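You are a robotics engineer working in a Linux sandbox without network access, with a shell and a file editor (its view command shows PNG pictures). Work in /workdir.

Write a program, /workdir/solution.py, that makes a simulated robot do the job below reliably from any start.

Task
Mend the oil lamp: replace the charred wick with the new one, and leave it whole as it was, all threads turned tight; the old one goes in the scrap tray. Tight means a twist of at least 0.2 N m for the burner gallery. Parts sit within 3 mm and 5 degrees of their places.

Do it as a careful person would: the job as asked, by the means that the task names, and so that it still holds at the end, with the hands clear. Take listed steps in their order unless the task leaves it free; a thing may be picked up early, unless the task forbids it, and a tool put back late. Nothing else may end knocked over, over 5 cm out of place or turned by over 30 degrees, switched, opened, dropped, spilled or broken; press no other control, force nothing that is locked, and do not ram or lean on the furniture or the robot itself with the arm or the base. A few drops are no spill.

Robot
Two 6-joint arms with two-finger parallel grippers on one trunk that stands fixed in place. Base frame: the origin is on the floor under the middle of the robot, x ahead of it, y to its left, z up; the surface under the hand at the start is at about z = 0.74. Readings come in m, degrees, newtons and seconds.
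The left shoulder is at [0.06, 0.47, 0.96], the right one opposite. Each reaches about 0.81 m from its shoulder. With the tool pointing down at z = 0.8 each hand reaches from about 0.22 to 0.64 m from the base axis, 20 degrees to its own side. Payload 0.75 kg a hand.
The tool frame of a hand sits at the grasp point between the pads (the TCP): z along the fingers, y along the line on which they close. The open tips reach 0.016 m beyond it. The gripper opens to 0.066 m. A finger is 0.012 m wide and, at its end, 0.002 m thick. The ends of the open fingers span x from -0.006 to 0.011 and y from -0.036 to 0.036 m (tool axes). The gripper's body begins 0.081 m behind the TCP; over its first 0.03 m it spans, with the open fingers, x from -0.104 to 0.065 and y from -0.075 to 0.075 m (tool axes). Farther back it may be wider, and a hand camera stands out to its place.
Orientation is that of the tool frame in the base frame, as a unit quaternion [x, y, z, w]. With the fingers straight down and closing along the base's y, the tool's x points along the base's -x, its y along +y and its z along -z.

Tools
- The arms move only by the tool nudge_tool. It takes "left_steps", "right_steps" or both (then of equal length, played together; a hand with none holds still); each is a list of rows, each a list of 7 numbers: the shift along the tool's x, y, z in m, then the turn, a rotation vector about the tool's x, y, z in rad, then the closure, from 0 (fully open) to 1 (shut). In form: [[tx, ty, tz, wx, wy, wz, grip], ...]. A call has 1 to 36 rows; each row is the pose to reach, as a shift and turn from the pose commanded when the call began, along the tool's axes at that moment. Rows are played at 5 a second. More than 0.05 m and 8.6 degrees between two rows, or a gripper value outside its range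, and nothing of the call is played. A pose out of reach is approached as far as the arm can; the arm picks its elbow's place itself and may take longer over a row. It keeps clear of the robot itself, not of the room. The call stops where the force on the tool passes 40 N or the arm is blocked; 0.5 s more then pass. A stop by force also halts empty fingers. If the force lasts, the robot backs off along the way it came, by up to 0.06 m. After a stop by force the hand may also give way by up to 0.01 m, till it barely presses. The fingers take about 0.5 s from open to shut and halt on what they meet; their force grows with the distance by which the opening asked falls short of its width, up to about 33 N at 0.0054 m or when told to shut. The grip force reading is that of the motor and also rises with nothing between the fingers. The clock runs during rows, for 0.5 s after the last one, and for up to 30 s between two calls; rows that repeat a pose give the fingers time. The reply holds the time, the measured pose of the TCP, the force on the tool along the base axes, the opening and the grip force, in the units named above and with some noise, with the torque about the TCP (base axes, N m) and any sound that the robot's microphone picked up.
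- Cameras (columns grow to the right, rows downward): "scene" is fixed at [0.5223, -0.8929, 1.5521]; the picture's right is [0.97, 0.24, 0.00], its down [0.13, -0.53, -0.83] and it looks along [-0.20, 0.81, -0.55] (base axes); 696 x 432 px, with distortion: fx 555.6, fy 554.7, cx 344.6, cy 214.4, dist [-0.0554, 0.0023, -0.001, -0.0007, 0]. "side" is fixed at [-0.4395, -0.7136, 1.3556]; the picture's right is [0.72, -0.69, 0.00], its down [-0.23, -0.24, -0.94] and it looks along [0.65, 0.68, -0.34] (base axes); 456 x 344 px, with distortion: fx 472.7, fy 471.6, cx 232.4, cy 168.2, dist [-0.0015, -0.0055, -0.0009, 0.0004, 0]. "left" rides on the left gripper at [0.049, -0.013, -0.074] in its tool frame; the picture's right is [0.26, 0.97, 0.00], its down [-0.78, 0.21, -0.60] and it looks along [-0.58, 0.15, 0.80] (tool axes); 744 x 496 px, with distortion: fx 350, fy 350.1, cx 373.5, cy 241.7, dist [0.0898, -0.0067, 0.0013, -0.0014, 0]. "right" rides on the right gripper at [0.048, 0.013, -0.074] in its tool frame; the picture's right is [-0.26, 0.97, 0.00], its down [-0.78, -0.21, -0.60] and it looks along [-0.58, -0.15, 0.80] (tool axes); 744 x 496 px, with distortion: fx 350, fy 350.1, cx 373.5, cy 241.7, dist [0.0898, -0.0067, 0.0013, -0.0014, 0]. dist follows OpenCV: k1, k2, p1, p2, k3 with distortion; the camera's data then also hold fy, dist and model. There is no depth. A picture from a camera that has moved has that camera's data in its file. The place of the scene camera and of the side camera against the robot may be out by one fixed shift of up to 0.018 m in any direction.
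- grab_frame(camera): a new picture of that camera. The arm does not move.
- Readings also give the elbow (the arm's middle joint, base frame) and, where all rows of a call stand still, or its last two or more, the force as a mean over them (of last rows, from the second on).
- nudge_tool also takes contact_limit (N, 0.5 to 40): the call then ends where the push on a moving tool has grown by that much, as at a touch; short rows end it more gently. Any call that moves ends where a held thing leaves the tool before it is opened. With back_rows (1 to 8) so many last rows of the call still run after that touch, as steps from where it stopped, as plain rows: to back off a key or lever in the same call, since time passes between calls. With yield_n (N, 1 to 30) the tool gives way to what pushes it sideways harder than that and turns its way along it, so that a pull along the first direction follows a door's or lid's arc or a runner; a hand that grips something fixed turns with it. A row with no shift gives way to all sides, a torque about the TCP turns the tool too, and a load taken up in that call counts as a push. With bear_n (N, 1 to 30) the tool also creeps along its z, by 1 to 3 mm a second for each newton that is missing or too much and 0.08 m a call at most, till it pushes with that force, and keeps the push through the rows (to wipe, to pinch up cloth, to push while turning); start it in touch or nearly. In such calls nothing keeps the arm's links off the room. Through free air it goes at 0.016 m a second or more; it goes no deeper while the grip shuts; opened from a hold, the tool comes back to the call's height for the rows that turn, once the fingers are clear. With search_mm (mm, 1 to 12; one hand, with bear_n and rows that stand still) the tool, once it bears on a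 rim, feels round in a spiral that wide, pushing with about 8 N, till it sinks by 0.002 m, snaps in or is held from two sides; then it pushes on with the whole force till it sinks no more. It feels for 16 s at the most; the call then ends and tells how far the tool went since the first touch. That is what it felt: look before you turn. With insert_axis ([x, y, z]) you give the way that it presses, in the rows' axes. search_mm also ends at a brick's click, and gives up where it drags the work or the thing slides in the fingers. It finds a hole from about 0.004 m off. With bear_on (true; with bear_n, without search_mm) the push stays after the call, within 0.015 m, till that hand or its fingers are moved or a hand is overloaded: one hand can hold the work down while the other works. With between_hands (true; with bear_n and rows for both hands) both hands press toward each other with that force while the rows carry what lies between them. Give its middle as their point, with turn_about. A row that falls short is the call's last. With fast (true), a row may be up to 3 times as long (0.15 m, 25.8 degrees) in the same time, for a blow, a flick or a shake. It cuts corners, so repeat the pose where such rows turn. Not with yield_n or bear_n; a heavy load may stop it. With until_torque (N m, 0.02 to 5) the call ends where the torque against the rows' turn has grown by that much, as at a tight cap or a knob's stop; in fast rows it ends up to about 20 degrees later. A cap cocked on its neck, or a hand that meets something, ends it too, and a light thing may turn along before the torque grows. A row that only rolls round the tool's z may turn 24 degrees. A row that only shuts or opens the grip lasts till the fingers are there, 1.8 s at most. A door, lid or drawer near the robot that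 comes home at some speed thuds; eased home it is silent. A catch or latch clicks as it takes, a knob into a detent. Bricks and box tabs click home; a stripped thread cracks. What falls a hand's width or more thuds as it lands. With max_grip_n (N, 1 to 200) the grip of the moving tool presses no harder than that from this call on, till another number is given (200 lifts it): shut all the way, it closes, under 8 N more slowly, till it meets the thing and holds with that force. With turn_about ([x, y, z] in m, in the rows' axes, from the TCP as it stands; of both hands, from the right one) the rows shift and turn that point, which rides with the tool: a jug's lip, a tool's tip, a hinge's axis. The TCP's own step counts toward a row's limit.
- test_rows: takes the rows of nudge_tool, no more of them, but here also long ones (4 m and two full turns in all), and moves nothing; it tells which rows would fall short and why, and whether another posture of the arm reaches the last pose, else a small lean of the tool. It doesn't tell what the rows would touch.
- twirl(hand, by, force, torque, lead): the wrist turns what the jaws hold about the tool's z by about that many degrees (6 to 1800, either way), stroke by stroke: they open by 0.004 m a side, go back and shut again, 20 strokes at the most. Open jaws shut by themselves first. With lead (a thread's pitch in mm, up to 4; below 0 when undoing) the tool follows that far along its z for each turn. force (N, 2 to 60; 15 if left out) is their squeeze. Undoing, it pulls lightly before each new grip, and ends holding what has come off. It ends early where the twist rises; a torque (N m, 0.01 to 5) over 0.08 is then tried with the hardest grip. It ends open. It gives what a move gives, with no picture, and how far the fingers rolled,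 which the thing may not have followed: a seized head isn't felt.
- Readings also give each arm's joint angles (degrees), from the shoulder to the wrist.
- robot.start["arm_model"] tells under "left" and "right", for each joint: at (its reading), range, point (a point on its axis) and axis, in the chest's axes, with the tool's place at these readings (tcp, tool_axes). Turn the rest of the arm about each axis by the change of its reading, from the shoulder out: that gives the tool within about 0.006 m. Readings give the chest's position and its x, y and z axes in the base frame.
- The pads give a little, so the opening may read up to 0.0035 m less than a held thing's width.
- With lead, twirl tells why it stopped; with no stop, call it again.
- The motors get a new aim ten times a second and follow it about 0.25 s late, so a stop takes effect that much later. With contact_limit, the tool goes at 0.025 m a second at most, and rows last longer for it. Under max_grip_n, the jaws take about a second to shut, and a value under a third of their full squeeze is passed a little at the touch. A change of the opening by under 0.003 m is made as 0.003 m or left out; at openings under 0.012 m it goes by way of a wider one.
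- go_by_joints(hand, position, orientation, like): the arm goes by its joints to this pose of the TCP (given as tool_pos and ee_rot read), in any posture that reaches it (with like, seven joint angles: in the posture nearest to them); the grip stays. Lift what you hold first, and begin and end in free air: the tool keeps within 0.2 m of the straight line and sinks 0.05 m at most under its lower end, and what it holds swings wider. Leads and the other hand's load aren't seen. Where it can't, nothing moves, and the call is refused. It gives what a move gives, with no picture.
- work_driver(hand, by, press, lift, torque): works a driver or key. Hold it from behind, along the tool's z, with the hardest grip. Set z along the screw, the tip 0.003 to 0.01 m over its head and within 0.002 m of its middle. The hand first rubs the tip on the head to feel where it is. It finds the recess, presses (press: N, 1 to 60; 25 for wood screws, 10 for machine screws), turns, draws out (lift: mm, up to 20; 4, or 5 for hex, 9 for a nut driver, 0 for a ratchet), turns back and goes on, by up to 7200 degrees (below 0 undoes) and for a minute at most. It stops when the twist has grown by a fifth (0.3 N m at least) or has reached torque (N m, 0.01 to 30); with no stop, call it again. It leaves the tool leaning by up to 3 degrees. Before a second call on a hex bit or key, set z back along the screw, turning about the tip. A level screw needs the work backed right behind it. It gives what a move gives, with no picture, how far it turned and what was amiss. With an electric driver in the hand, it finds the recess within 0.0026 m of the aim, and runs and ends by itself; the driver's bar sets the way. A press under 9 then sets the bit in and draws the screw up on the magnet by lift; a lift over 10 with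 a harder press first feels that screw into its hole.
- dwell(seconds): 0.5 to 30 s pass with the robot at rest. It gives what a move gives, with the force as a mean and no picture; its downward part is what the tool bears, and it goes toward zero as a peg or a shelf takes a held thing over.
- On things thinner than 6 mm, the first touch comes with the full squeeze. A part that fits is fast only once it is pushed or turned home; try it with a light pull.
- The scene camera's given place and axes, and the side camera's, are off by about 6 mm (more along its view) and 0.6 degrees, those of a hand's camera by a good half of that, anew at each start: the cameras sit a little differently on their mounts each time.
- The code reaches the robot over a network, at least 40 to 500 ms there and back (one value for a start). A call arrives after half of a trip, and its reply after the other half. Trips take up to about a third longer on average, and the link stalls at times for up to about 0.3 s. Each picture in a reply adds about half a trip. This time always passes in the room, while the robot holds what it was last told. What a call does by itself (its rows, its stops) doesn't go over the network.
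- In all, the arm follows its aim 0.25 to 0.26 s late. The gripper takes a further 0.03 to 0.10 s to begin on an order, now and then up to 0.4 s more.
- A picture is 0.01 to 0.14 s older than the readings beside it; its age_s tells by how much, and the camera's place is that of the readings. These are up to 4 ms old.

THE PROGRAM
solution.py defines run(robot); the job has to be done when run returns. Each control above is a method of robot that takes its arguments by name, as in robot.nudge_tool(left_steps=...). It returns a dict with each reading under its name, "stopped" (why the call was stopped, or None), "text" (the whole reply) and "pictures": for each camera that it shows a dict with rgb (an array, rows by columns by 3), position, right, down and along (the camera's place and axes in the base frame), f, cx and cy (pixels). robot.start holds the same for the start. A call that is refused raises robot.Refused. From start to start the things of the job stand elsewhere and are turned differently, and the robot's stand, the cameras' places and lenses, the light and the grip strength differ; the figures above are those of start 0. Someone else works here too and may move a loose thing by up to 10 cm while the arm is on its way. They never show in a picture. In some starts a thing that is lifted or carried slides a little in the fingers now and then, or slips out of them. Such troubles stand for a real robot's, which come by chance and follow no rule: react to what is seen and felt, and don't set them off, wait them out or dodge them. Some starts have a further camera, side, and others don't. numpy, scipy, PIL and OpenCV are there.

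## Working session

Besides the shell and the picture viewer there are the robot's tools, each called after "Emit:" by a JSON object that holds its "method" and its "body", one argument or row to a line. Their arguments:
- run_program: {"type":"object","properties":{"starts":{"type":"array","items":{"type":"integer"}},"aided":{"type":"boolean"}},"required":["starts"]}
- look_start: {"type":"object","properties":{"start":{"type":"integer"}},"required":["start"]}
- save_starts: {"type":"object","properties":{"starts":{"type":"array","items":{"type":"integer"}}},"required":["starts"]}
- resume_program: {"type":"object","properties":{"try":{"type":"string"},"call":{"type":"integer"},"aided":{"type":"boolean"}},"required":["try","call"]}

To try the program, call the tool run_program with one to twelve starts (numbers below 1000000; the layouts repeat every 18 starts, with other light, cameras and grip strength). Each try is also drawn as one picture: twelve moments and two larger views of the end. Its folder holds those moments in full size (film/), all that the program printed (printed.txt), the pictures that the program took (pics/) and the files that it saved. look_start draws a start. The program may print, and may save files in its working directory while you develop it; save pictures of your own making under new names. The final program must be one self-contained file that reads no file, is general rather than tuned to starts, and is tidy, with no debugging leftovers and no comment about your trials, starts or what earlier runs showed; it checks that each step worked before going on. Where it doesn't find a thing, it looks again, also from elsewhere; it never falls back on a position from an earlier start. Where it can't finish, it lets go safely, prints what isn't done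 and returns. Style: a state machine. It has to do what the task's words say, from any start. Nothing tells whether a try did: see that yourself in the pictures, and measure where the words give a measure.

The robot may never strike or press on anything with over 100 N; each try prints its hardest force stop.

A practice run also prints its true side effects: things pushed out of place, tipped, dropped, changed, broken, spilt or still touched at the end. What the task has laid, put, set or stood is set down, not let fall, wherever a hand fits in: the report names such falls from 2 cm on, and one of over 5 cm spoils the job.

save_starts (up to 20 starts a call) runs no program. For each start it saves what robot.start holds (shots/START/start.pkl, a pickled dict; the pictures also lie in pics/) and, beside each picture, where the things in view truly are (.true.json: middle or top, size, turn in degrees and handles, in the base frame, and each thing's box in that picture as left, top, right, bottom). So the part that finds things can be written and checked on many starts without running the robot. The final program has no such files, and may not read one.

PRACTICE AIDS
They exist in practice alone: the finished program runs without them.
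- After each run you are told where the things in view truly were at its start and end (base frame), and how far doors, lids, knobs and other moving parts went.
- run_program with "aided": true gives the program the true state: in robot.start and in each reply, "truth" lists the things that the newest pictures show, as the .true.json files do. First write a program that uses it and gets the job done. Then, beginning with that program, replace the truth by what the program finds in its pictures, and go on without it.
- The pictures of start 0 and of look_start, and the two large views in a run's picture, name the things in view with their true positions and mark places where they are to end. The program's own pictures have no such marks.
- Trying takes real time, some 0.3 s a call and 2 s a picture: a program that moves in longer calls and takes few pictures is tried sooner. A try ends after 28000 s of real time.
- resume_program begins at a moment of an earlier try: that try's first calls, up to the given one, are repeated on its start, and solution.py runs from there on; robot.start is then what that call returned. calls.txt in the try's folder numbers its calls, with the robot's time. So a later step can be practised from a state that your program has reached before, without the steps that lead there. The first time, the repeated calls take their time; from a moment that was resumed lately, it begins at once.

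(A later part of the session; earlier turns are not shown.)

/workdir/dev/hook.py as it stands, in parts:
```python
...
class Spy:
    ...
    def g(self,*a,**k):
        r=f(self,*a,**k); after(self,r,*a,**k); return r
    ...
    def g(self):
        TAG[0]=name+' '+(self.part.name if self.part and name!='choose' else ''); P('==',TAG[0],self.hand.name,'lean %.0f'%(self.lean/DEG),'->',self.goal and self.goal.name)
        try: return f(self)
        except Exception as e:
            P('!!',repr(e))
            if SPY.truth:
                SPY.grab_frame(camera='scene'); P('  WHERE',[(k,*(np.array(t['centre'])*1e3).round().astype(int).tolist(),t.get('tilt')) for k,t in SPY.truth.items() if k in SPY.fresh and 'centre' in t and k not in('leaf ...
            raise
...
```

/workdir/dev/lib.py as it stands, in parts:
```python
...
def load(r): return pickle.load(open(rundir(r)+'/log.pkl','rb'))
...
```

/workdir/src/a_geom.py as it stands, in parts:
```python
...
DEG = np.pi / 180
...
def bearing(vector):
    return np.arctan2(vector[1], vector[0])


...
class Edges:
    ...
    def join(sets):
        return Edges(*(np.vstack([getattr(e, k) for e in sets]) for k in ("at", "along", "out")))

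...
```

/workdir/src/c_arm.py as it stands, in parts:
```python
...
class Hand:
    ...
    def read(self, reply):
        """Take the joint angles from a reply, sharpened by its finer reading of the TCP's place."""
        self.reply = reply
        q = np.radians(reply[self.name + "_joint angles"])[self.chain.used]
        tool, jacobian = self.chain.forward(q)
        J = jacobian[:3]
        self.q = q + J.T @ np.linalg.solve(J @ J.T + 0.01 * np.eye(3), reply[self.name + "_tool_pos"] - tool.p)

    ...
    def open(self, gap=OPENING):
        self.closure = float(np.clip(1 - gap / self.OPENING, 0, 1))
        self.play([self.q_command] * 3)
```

```bash
cd /workdir && for r in 019_start2 019_start12 019_start15 019_start19; do echo $r; W=330 dev/lg $r | grep -m1 -B9 -A2 '!!' | grep -v "cal " | cut -c1-330; done
```

```text
019_start2
 24 51 == lift chimney left lean 0 -> mat
 25 52 go z 222.6 off [-0.05 -0.29 0.00] 0.12 W [1.80 -1.60 1.60 0.05 0.08 0.02] gap 38.0 
 26 53 go z 226.2 off [-0.50 -0.07 -0.40] 0.15 W [0.92 -0.67 -2.40 -0.03 -0.04 -0.02] gap 38.0 
 27 56 go z 279.2 off [1.50 -0.08 -0.90] 0.14 W [-3.87 4.38 -3.33 -0.07 -0.12 -0.02] gap 38.0 
 28 56 fit chimney q 0.66 d [1.02 -0.31 0.25] axis [-0.29 -0.02] rel lamp [1.60 -0.84 161.35] in tool [0.65 0.57 117.85] err [0.60 0.16 0.35] tilt 0
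 28 56 fit chimney q 0.65 d [1.01 -0.33 0.25] axis [-0.28 -0.01] rel lamp [1.60 -0.86 161.35] in tool [0.63 0.55 117.85] err [0.60 0.14 0.35] tilt 0
 28 56 == set_down chimney left lean 0 -> mat
 29 59 [nudge_tool] stopped in row 5 (left hand): the held thing left the tool; the commanded pose is now the measured one ['stopped in row 5 (left hand): the held thing left the tool; the commanded pose is now the measured one']
 29 59 !! Trouble('the left arm was stopped: stopped in row 5 (left hand): the held thing left the tool; the commanded pose is now the measured one')
 30 59 WHERE [('new wick', 287, -9, 772, 0), ('wick tube', 360, 125, 862, 0), ('flame spreader', 360, 125, 882, 0), ('lamp chimney', 360, 124, 926, 0), ('burner gallery', 360, 125, 856, 0), ('charred wick', 360, 125, 864, 0), ('oil lamp', 360, 125, 816, 0), ('scrap tray', 390, -125, 761, 0)]
 30 59 == recover chimney left lean 0 -> mat
019_start12
 25 57 == lift chimney left lean 0 -> mat
 26 58 go z 223.0 off [0.07 -0.06 0.00] 0.01 W [-0.50 1.70 -0.10 0.01 0.05 0.00] gap 38.2 
 27 60 go z 225.6 off [-0.66 -0.38 -1.39] 0.27 W [-0.49 0.74 -3.51 -0.12 -0.11 0.01] gap 38.2 
 28 62 go z 277.5 off [0.38 0.20 -3.02] 0.36 W [-2.34 3.44 -3.57 -0.11 -0.09 0.01] gap 37.1 
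 29 62 fit chimney q 0.49 d [1.18 -1.11 -5.27] axis [-0.30 0.12] rel lamp [0.90 -0.59 153.67] in tool [0.22 0.14 123.69] err [-0.10 -0.59 3.67] tilt 0
 29 62 fit chimney q 0.64 d [1.51 -1.44 -8.77] axis [-0.57 0.33] rel lamp [1.23 -0.91 150.18] in tool [-0.28 0.16 127.18] err [0.23 -0.91 0.18] tilt 0
 29 62 == set_down chimney left lean 0 -> mat
 30 66 [nudge_tool] stopped in row 5 (left hand): the held thing left the tool; the commanded pose is now the measured one ['stopped in row 5 (left hand): the held thing left the tool; the commanded pose is now the measured one']
 30 66 !! Trouble('the left arm was stopped: stopped in row 5 (left hand): the held thing left the tool; the commanded pose is now the measured one')
 31 66 WHERE [('new wick', 289, -11, 772, 0), ('wick tube', 361, 126, 862, 0), ('flame spreader', 360, 125, 882, 1), ('lamp chimney', 345, 111, 930, 20), ('burner gallery', 360, 125, 856, 0), ('charred wick', 360, 125, 864, 0), ('oil lamp', 360, 125, 816, 0), ('scrap tray', 390, -125, 761, 0)]
 31 66 == recover chimney left lean 0 -> mat
019_start15
 19 44 go z 249.5 off [-0.55 -0.07 0.72] 0.03 W [0.63 -0.66 1.49 0.05 -0.01 -0.02] gap 56.1 
 20 46 go z 236.0 off [-0.14 -0.16 -0.18] 0.01 W [0.59 -0.59 1.64 0.14 0.03 -0.03] gap 56.1 
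 21 48 go z 223.0 off [0.16 -0.13 -0.63] 0.02 W [0.72 -0.50 1.94 0.12 0.06 0.02] gap 56.1 
 21 48 lower -> False
 22 50 shut gap 37.7 grip 32.5 W [1.15 -1.44 8.56 0.15 -0.08 0.01]
 22 50 == lift chimney left lean 0 -> mat
 23 51 go z 222.3 off [0.01 -0.14 -0.00] 0.01 W [-1.80 1.40 -2.30 -0.06 -0.05 0.00] gap 37.7 
 24 53 go z 225.2 off [-0.38 0.36 -1.04] 0.17 W [0.21 -0.14 -3.43 -0.15 -0.02 0.01] gap 37.7 
 25 56 [nudge_tool] stopped in row 9 (left hand): the held thing left the tool; the commanded pose is now the measured one ['stopped in row 9 (left hand): the held thing left the tool; the commanded pose is now the measured one']
 25 56 !! Trouble('the left arm was stopped: stopped in row 9 (left hand): the held thing left the tool; the commanded pose is now the measured one')
 26 56 WHERE [('new wick', 359, -21, 772, 0), ('wick tube', 359, 124, 862, 0), ('flame spreader', 360, 125, 882, 0), ('lamp chimney', 373, 138, 930, 18), ('burner gallery', 360, 125, 856, 0), ('charred wick', 360, 124, 864, 0), ('oil lamp', 360, 125, 816, 0), ('scrap tray', 390, -125, 761, 0)]
 26 56 == recover chimney left lean 0 -> mat
019_start19
355 689 lower -> False
356 691 shut gap 38.1 grip 27.3 W [-0.97 -0.03 3.13 -0.09 -0.10 0.02]
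356 691 == lift chimney left lean 0 -> lamp
357 693 go z 132.4 off [0.67 0.16 -1.28] 0.25 W [-0.13 -0.19 -3.76 -0.06 -0.14 -0.01] gap 37.9 
358 693 fit chimney q 0.76 d [-0.04 0.75 0.07] axis [-0.21 -0.26] rel lamp [51.91 262.81 13.66] in tool [1.89 0.72 118.76] err [-1.09 -0.19 0.66] tilt 0
358 693 fit chimney q 0.75 d [-0.04 0.84 0.08] axis [-0.21 -0.30] rel lamp [51.92 262.89 13.67] in tool [1.90 0.81 118.75] err [-1.08 -0.11 0.67] tilt 0
358 693 == insert chimney left lean 0 -> lamp
359 696 [nudge_tool] stopped in row 8 (left hand): the held thing left the tool; the commanded pose is now the measured one ['stopped in row 8 (left hand): the held thing left the tool; the commanded pose is now the measured one']
359 696 !! Trouble('the left arm was stopped: stopped in row 8 (left hand): the held thing left the tool; the commanded pose is now the measured one')
360 696 WHERE [('new wick', 356, 130, 864, 0), ('wick tube', 356, 130, 862, 0), ('flame spreader', 356, 131, 882, 0), ('lamp chimney', 413, 513, 766, 101), ('burner gallery', 357, 130, 856, 0), ('charred wick', 390, -127, 776, 0), ('oil lamp', 357, 130, 816, 0), ('scrap tray', 390, -125, 761, 0)]
360 696 == recover chimney left lean 0 -> lamp
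```

```bash
cd /workdir && python3 - <<'E'
exec(open('/workdir/dev/lib.py').read())
for r in '019_start7 019_start9 019_start16 019_start2 019_start10 019_start11 019_start13 019_start17 019_start19 019_start20'.split():
    S,log,st=load(r); out=[]
    for s in S:
        if s['tag']=='lift wick tube' and s['things']['charred wick'][2]=='lamp':
            t=s['truth']; g=[log[k][2] for k in range(s['n']-5,s['n']) if 'max_grip_n' in log[k][1]][0]
            out.append((s['n'],t['charred wick']['foot_top_z'][0],g['left_finger_force'],g['left_finger_gap'],t['wick tube']['yaw'],t['charred wick']['yaw'],round(bearing(-s['tool'][1][:,0])/DEG)))
    print(r,out)
E
```

```text
019_start7 [(135, 0.896, 8.7, 0.0342, -89.0, -89.0, -50), (170, 0.844, 8.9, 0.0338, -89.0, -89.0, -51)]
019_start9 [(136, 0.896, 8.9, 0.034, -90.0, -90.0, -50), (174, 0.895, 9.5, 0.034, -90.0, -90.0, -49), (214, 0.873, 8.2, 0.034, -88.0, -90.0, -50), (249, 0.895, 9.7, 0.0338, -87.0, -94.0, -50), (283, 0.844, 8.3, 0.0338, -86.0, -93.0, -49)]
019_start16 [(148, 0.896, 7.7, 0.0338, -86.0, -86.0, -48), (184, 0.896, 7.6, 0.0338, -86.0, -86.0, -48), (220, 0.898, 7.7, 0.0338, -85.0, -85.0, -48), (257, 0.898, 7.5, 0.0338, -82.0, -82.0, -48), (306, 0.899, 7.3, 0.0338, -82.0, -82.0, -48), (343, 0.896, 7.4, 0.0338, -82.0, -82.0, -47), (381, 0.897, 7.9, 0.0338, -82.0, -82.0, -48), (418, 0.897, 8.1, 0.0338, -82.0, -82.0, -48), (457, 0.898, 7.6, 0.0338, -83.0, -83.0, -48), (494, 0.897, 8.3, 0.0338, -83.0, -83.0, -48), (532, 0.844, 8.1, 0.0338, -83.0, -101.0, -48)]
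019_start2 [(156, 0.844, 8.4, 0.0342, -90.0, -89.0, -49)]
019_start10 [(148, 0.844, 9.2, 0.034, -89.0, -89.0, -48)]
019_start11 [(144, 0.844, 9.2, 0.0341, -91.0, -90.0, -45)]
019_start13 [(133, 0.844, 7.0, 0.0342, -89.0, -88.0, -49)]
019_start17 [(128, 0.844, 8.6, 0.0339, -90.0, -90.0, -42)]
019_start19 [(142, 0.844, 7.2, 0.0339, -86.0, -88.0, -49)]
019_start20 [(147, 0.844, 7.6, 0.0342, -90.0, -90.0, -49)]
```

```bash
cd /workdir && python3 - <<'E'
exec(open('/workdir/dev/lib.py').read())
TN={'chimney':'lamp chimney'}
for d in sorted(glob.glob('runs/01[4569]_*')):
    r=d[5:]; S,log,st=load(r); out=[]; last=None; cur=[]
    for s in S:
        held=[k for k,v in s['things'].items() if v[2] in('left','right')]
        if held and TN.get(held[0],held[0]) in s['truth']:
            t=s['truth'][TN.get(held[0],held[0])]; z=(s['tool'][0][2]-t['centre'][2])*1e3
            if held[0]!=last and cur: out.append((last,cur)); cur=[]
            last=held[0]; cur.append((s['n'],round(z),t['tilt']))
        elif cur: out.append((last,cur)); cur=[]
    print(r,' '.join('%s:%s'%(k.split()[-1][:4],'/'.join(str(z) for _,z,_ in (c if np.ptp([z for _,z,_ in c])>2 else c[:1]))) for k,c in out))
for r,n in (('019_start2',29),('019_start12',30),('019_start15',25),('019_start19',359)):
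    S,log,st=load(r); print(r,[(log[k][2]['time'],log[k][2].get('left_finger_gap'),log[k][2].get('left_finger_force')) for k in range(n-4,n+2)]); print(log[n-1][2]['text'][:60])
E
```

```text
014_start0 chim:49 gall:4 spre:21 tube:11 wick:13 wick:12 tube:9 spre:21 gall:4 chim:48
015_start1 chim:48/51 gall:3 spre:21 tube:10 wick:17
015_start2 
015_start3 chim:48 gall:3 spre:22 tube:12 wick:13 wick:12 tube:8 spre:21 gall:3 chim:47
015_start4 
015_start5 
015_start6 
016_start1 chim:47 gall:3 spre:19 tube:10 wick:14 wick:13 tube:11 spre:20 gall:4 chim:47
016_start14 chim:48 gall:2 spre:20 tube:13 wick:14 wick:12 wick:19 tube:10 spre:21 gall:5 chim:48
016_start2 chim:48 gall:3 spre:21 tube:9
016_start4 chim:48 gall:0 spre:23 tube:10 wick:12 wick:14 tube:11 spre:20 gall:3 chim:47
016_start5 chim:48 gall:2 spre:22 tube:11 wick:13 wick:12 tube:11 spre:21 gall:3 chim:46
016_start6 chim:50 gall:4 spre:20 tube:10 wick:13 wick:13 tube:10 spre:20 gall:2 chim:48
016_start7 chim:47 gall:3 spre:22 tube:11
016_start8 chim:49 gall:4 spre:22 tube:10 wick:12 wick:13 tube:10 spre:20 gall:2 chim:48
019_start10 chim:46 gall:3 spre:20 tube:12 wick:13 wick:14 tube:9 spre:21 gall:3 chim:49
019_start11 chim:48 gall:3 spre:21 tube:11 wick:13 wick:12 tube:10 spre:20 gall:3/7/7/7 chim:48
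019_start12 chim:57
019_start13 chim:49 gall:3 spre:20 tube:13 wick:14 wick:12 wick:14 tube:10 spre:21 gall:3 chim:48
019_start15 
019_start16 chim:48 gall:3 spre:17 tube:11 tube:12 tube:9 tube:11 tube:8 tube:9 tube:12 tube:10 tube:7 tube:13 tube:9 wick:12 wick:13 tube:11 spre:20 gall:2 chim:47
019_start17 chim:47 gall:3 spre:21 tube:10 wick:13 wick:13 tube:11 spre:20 gall:3 chim:49
019_start19 chim:49 gall:3 spre:21 tube:11/15 wick:14 wick:14 tube:11 spre:22 gall:5 chim:49
019_start2 chim:48 chim:49 gall:1 spre:21 tube:9 wick:13 wick:14 tube:11 spre:20 gall:4 chim:47
019_start20 chim:51 gall:1 spre:23 tube:9 wick:13 wick:14
019_start7 chim:47 gall:3 spre:22 tube:10 tube:11 wick:12 wick:14 tube:10 spre:22 gall:3 chim:49
019_start9 chim:47 gall:2 spre:22 tube:11 tube:12 tube:10 tube:8 tube:10 wick:14 wick:12 tube:11 spre:20 gall:3 chim:48Traceback (most recent call last):
  File "<stdin>", line 14, in <module>
KeyError: 'time'
```

View /workdir/runs/019_start15/film.png

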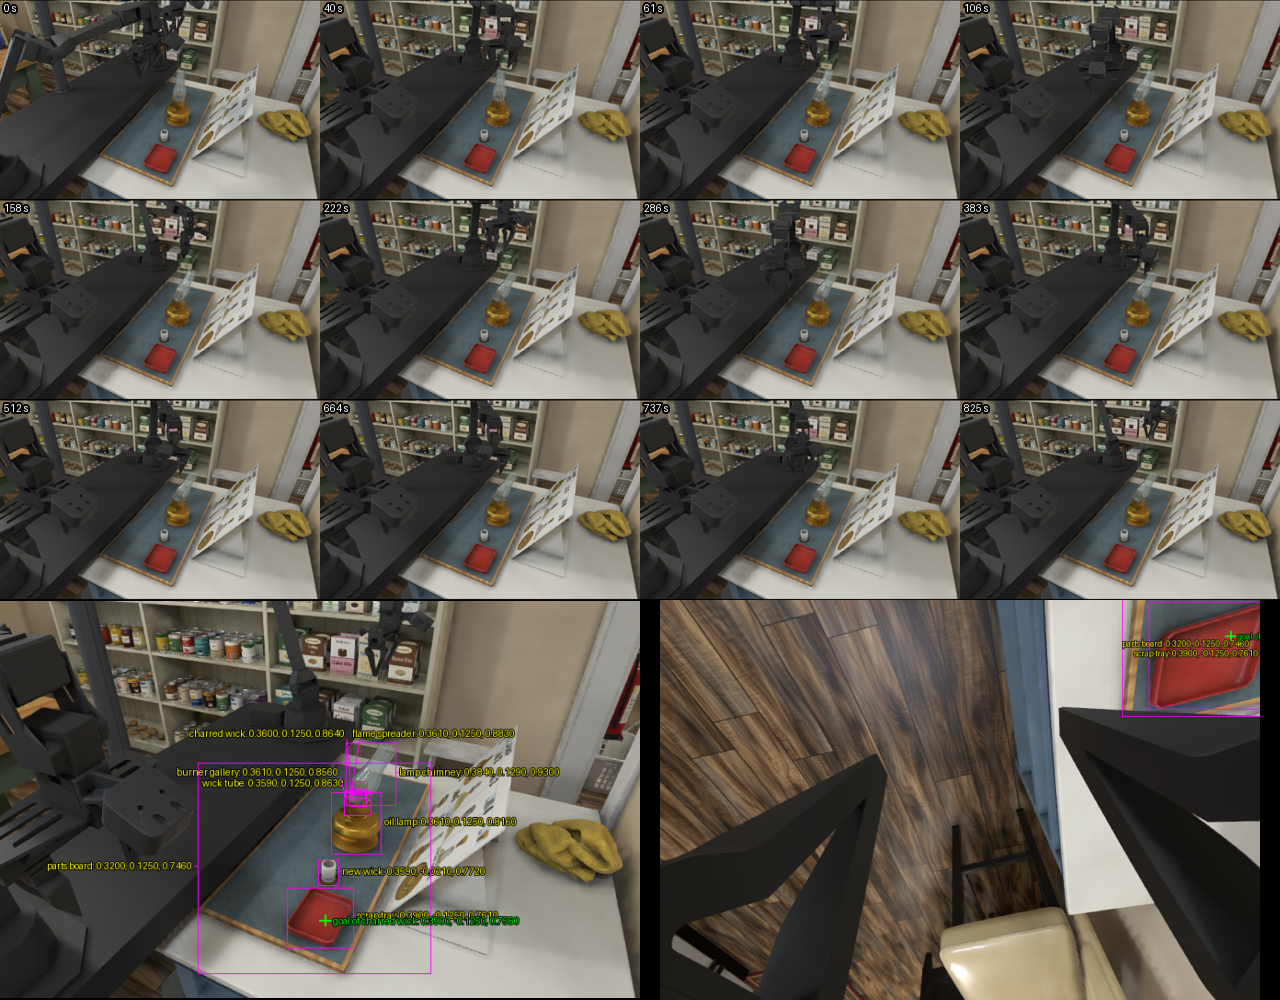

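```bash
cd /workdir && ls && wc -l src/*.py && cat src/a_geom.py
```

```text
build.sh
dev
ls_true.py
old
pics
runs
shots
solution.py
src
start0
  241 src/a_geom.py
  332 src/b_vision.py
  277 src/c_arm.py
  247 src/d_bench.py
  469 src/e_job.py
 1566 total
"""Mend the oil lamp: take it apart, swap the charred wick for the new one, put it together."""
from enum import Enum, auto
from functools import cached_property

import cv2
import numpy as np
from scipy.linalg import block_diag
from scipy.spatial import cKDTree
from scipy.spatial.transform import Rotation

MM = 0.001
DEG = np.pi / 180
UP = np.array([0.0, 0.0, 1.0])
TABLE_Z = 0.74
MAT_Z = TABLE_Z + 12 * MM
MAT_HALF = np.array([142.0, 322.0]) * MM      # the blue mat inside the board's wooden border
TRAY_SIZE = np.array([90.0, 110.0]) * MM
TRAY_FLOOR = 4 * MM
BACKDROP_HEIGHT = 0.26                        # of the leaflet, which leans away behind the board
STAND_CORNER = np.array([0.195, 0.845])       # the upper front edge of the robot's own stand: x, z


class Trouble(Exception):
    """A step did not work."""


# ---------------------------------------------------------------- geometry

def rot(vector):
    return cv2.Rodrigues(np.asarray(vector, float))[0]


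def rotvec(matrix):
    return Rotation.from_matrix(matrix).as_rotvec()


def unit(v):
    return v / (np.linalg.norm(v, axis=-1, keepdims=True) + 1e-12)


def lattice(*axes):
    return np.stack(np.meshgrid(*axes, indexing="ij"), -1).reshape(-1, len(axes))


def bearing(vector):
    return np.arctan2(vector[1], vector[0])


def ahead(heading):
    return np.array([np.cos(heading), np.sin(heading), 0.0])


def apart(a, b):
    """The level distance between places."""
    return np.linalg.norm((a - b)[..., :2], axis=-1)


def turn_between(a, b):
    """The shortest rotation vector that takes direction a to direction b."""
    axis = np.cross(a, b)
    return unit(axis) * np.arctan2(np.linalg.norm(axis), a @ b)


class Pose:
    def __init__(self, p=(0, 0, 0), R=None):
        self.p = np.array(p, float)
        self.R = np.eye(3) if R is None else np.array(R, float)

    def __matmul__(self, other):
        return Pose(self.p + self.R @ other.p, self.R @ other.R)

    def inv(self):
        return Pose(-self.R.T @ self.p, self.R.T)

    def apply(self, points):
        return points @ self.R.T + self.p

    def shifted(self, shift):
        return Pose(self.p + shift, self.R)

    def raised(self, height):
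        return self.shifted(UP * height)

    def plus(self, step):
        """Shifted by step[:3] and turned about its own origin by step[3:]."""
        return Pose(self.p + step[:3], rot(step[3:]) @ self.R)

    def minus(self, other):
        return np.r_[self.p - other.p, rotvec(self.R @ other.R.T)]

    def turned_about(self, point, turn):
        R = rot(turn)
        return Pose(point + R @ (self.p - point), R @ self.R)

    @property
    def tilt(self):
        return np.arccos(np.clip(self.R[2, 2], -1, 1))


def tool_down(heading, lean=0.0):
    """Tool axes with the camera looking along heading and the fingers leaning that way."""
    return rot(UP * heading) @ rot([0, -lean, 0]) @ np.diag([-1.0, 1.0, -1.0])


class Edges:
    """Points on visible edges, with the direction along the edge and the outward one."""

    def __init__(self, at, along, out):
        self.at, self.along, self.out = at, along, out

    def __len__(self):
        return len(self.at)

    def __getitem__(self, keep):
        return Edges(self.at[keep], self.along[keep], self.out[keep])

    @staticmethod
    def join(sets):
        return Edges(*(np.vstack([getattr(e, k) for e in sets]) for k in ("at", "along", "out")))

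    def placed(self, pose):
        return Edges(pose.apply(self.at), self.along @ pose.R.T, self.out @ pose.R.T)


def line_edges(start, end, out, step):
    start, end = np.array(start, float), np.array(end, float)
    count = int(np.linalg.norm(end - start) / step)
    return Edges(np.linspace(start, end, count + 2)[1:-1], np.tile(unit(end - start), (count, 1)),
                 np.tile(np.array(out, float), (count, 1)))


def swept(flat, angles):
    """Points or directions given as (radius, height), turned round the z axis."""
    flat = np.broadcast_to(flat, (len(angles), 2))
    return np.c_[flat[:, 0] * np.cos(angles), flat[:, 0] * np.sin(angles), flat[:, 1]]


def circle_edges(radius, height, step):
    angles = np.linspace(0, 2 * np.pi, int(2 * np.pi * radius / step), endpoint=False)
    return Edges(swept([radius, height], angles), swept([1, 0], angles + np.pi / 2), swept([1, 0], angles))


class Shape:
    """A turned part. Its profile lists (radius, height) in mm, anticlockwise round the material.

    Its edges in a picture are the rims, given like the profile, and the outline of the sides listed."""
    CELL = 0.1 * MM

    def __init__(self, profile, rims=(), sides=(), clear=False):
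        self.profile, self.rims, self.sides = np.array(profile, float) * MM, np.array(rims, float) * MM, sides
        self.radius, self.height = self.profile.max(0)
        cells = np.round(self.profile / self.CELL).astype(np.int32) + [0, 10]
        cells[self.profile[:, 0] == 0, 0] = -10
        solid = np.zeros((cells[:, 1].max() + 10, cells[:, 0].max() + 10), np.uint8)
        self.solid = solid if clear else cv2.erode(cv2.fillPoly(solid, [cells], 1), np.ones((3, 3)))

    def hides(self, points, eye):
        """Which points the part hides from the eye, both given in the part's own frame."""
        ray, to_middle = unit(eye - points), UP * self.height / 2 - points
        middle = np.sum(to_middle * ray, 1)
        bound = np.hypot(self.radius, self.height / 2)
        near = np.sum(to_middle ** 2, 1) - middle ** 2 < bound ** 2
        points, ray, middle = points[near], ray[near], middle[near]
        first = np.maximum(middle - bound, 0.7 * MM)
        reach = first[:, None] + np.maximum(middle + bound - first, 0)[:, None] * np.linspace(0, 1, 80) ** 1.4
        way = points[:, None] + ray[:, None] * reach[..., None]
        row = np.clip(way[..., 2] / self.CELL + 10.5, 0, self.solid.shape[0] - 1).astype(int)
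        col = np.minimum(np.hypot(way[..., 0], way[..., 1]) / self.CELL + 0.5, self.solid.shape[1] - 1).astype(int)
        near[near] = self.solid[row, col].any(1)
        return near

    def edges(self, eye, step):
        found = [circle_edges(radius, height, step) for radius, height in self.rims]
        along = unit(np.roll(self.profile, -1, 0) - self.profile)
        normal = np.c_[along[:, 1], -along[:, 0]]
        for i in self.sides:
            start, end = self.profile[i], self.profile[i + 1]
            flat = start + along[i] * np.arange(step / 2, np.linalg.norm(end - start), step)[:, None]
            cosine = (flat[:, 0] + normal[i, 1] * (flat[:, 1] - eye[2]) / normal[i, 0]) / np.hypot(*eye[:2])
            flat, spread = flat[abs(cosine) < 1], np.arccos(cosine[abs(cosine) < 1])
            for angles in (bearing(eye) + spread, bearing(eye) - spread):
                found.append(Edges(swept(flat, angles), swept(along[i], angles), swept(normal[i], angles)))
            if i - 1 in self.sides and along[i] @ normal[i - 1] < 0:
                rim = circle_edges(*start, step)
                before, after = (rim.out * n[0] + UP * n[1] for n in (normal[i - 1], normal[i]))
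                facing = [np.sum(n * (eye - rim.at), 1) > 0 for n in (before, after)]
                found.append(Edges(rim.at, rim.along, before + after)[facing[0] != facing[1]])
        edges = Edges.join(found)
        return edges[~self.hides(edges.at, eye)]


LAMP = Shape([(0, 3.4), (54.6, 3.4), (54.6, 4.2), (36, 18), (44, 23), (54.7, 39.4), (55.8, 41.7), (56.3, 44.3),
              (56.2, 47), (55.4, 49.5), (50.8, 59.3), (49.6, 61.2), (47.9, 62.6), (45.8, 63.6), (23, 70.2),
              (22, 92), (10.6, 92), (10.6, 128), (0, 128)], rims=[(54.6, 3.4)], sides=range(1, 14))
CENTRE_TUBE = Shape([(9.5, 0), (10.6, 0), (10.6, 36), (9.5, 36)], rims=[(9.5, 36), (10.6, 36)])
WICK = Shape([(11.6, 0), (20, 0), (20, 3), (14.3, 3), (14.3, 40), (11.6, 40)],
             rims=[(14.3, 40), (11.6, 40), (20, 3)], sides=[3])
TUBE = Shape([(15.3, 0), (21, 0), (21, 2), (17, 2), (17, 31), (15.3, 31)],
             rims=[(17, 31), (15.3, 31), (21, 2), (15.3, 0)], sides=[3])
SPREADER = Shape([(0, 0), (7.3, 0), (8.5, 14), (10.5, 14), (10.5, 30.5), (16, 30.5), (16, 32.5), (0, 32.5)],
                 rims=[(16, 32.5), (16, 30.5), (7.3, 0)], sides=[1, 3])
GALLERY = Shape([(22.5, 0), (28.5, 0), (28.5, 30), (26.5, 30), (26.5, 17), (18.5, 17), (18.5, 13), (22.5, 13)],
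                rims=[(18.5, 17), (18.5, 13), (26.5, 17)])
CHIMNEY = Shape([(0, 0), (25, 0), (25.4, 12), (27.6, 24), (28.7, 34), (29, 42), (28.6, 49), (27.2, 56), (21.2, 80),
                 (19.5, 89), (18.5, 102), (18, 140), (0, 140)], rims=[(18, 140), (16.1, 140)], sides=range(1, 11), clear=True)


def mat_edges(step):
    """Where the wooden border meets the mat, in the mat's frame; outward is away from the wood."""
    corners = np.c_[MAT_HALF * [[-1, -1], [1, -1], [1, 1], [-1, 1]], np.zeros(4)]
    return Edges.join([line_edges(a, b, np.cross(UP, unit(b - a)), step)
                       for a, b in zip(corners, np.roll(corners, -1, 0))])


def finger_corners(gap, side, length):
    """A finger's outline in the tool frame: up the far edge, across the tip, back along the near edge."""
    far = np.array([-1.8 * MM, side * gap / 2, 16.4 * MM])
    near = far + [9.75 * MM, 0, 0]
    outer = near + [0, side * 2.45 * MM, 0]
    return np.array([far + length * np.array([-0.357, side * 0.098, -1]), far, near, outer,
                     outer + length * np.array([0.207, side * 0.415, -1])])


def finger_edges(gap, length):
    sets = []
    for side in (-1, 1):
        c = finger_corners(gap, side, length)
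        sets += [line_edges(c[0], c[1], (-1, -side, 0), 1.5 * MM), line_edges(c[1], c[2], (0, -side, 0.3), 0.7 * MM),
                 line_edges(c[3], c[4], (1, 0, 0), 1.5 * MM)]
    return Edges.join(sets)



def gripper_hull(gap):
    """Points on the outside of the fingers, the camera and the gripper's body, in the tool frame."""
    fingers = [np.linspace(c[i], c[j], 7) for c in (finger_corners(gap, side, 70 * MM) for side in (-1, 1))
               for i, j in ((1, 0), (3, 4))]
    camera = lattice([28, 47, 66, 85], [-40, -20, 0, 20, 40], [-55]) * MM
    body = lattice(np.linspace(-104, 65, 10), np.linspace(-75, 75, 9), [-81]) * MM
    back = lattice([-110, 85], np.linspace(-80, 80, 9), [-115, -150]) * MM
    return np.vstack(fingers + [camera, body, back])
```

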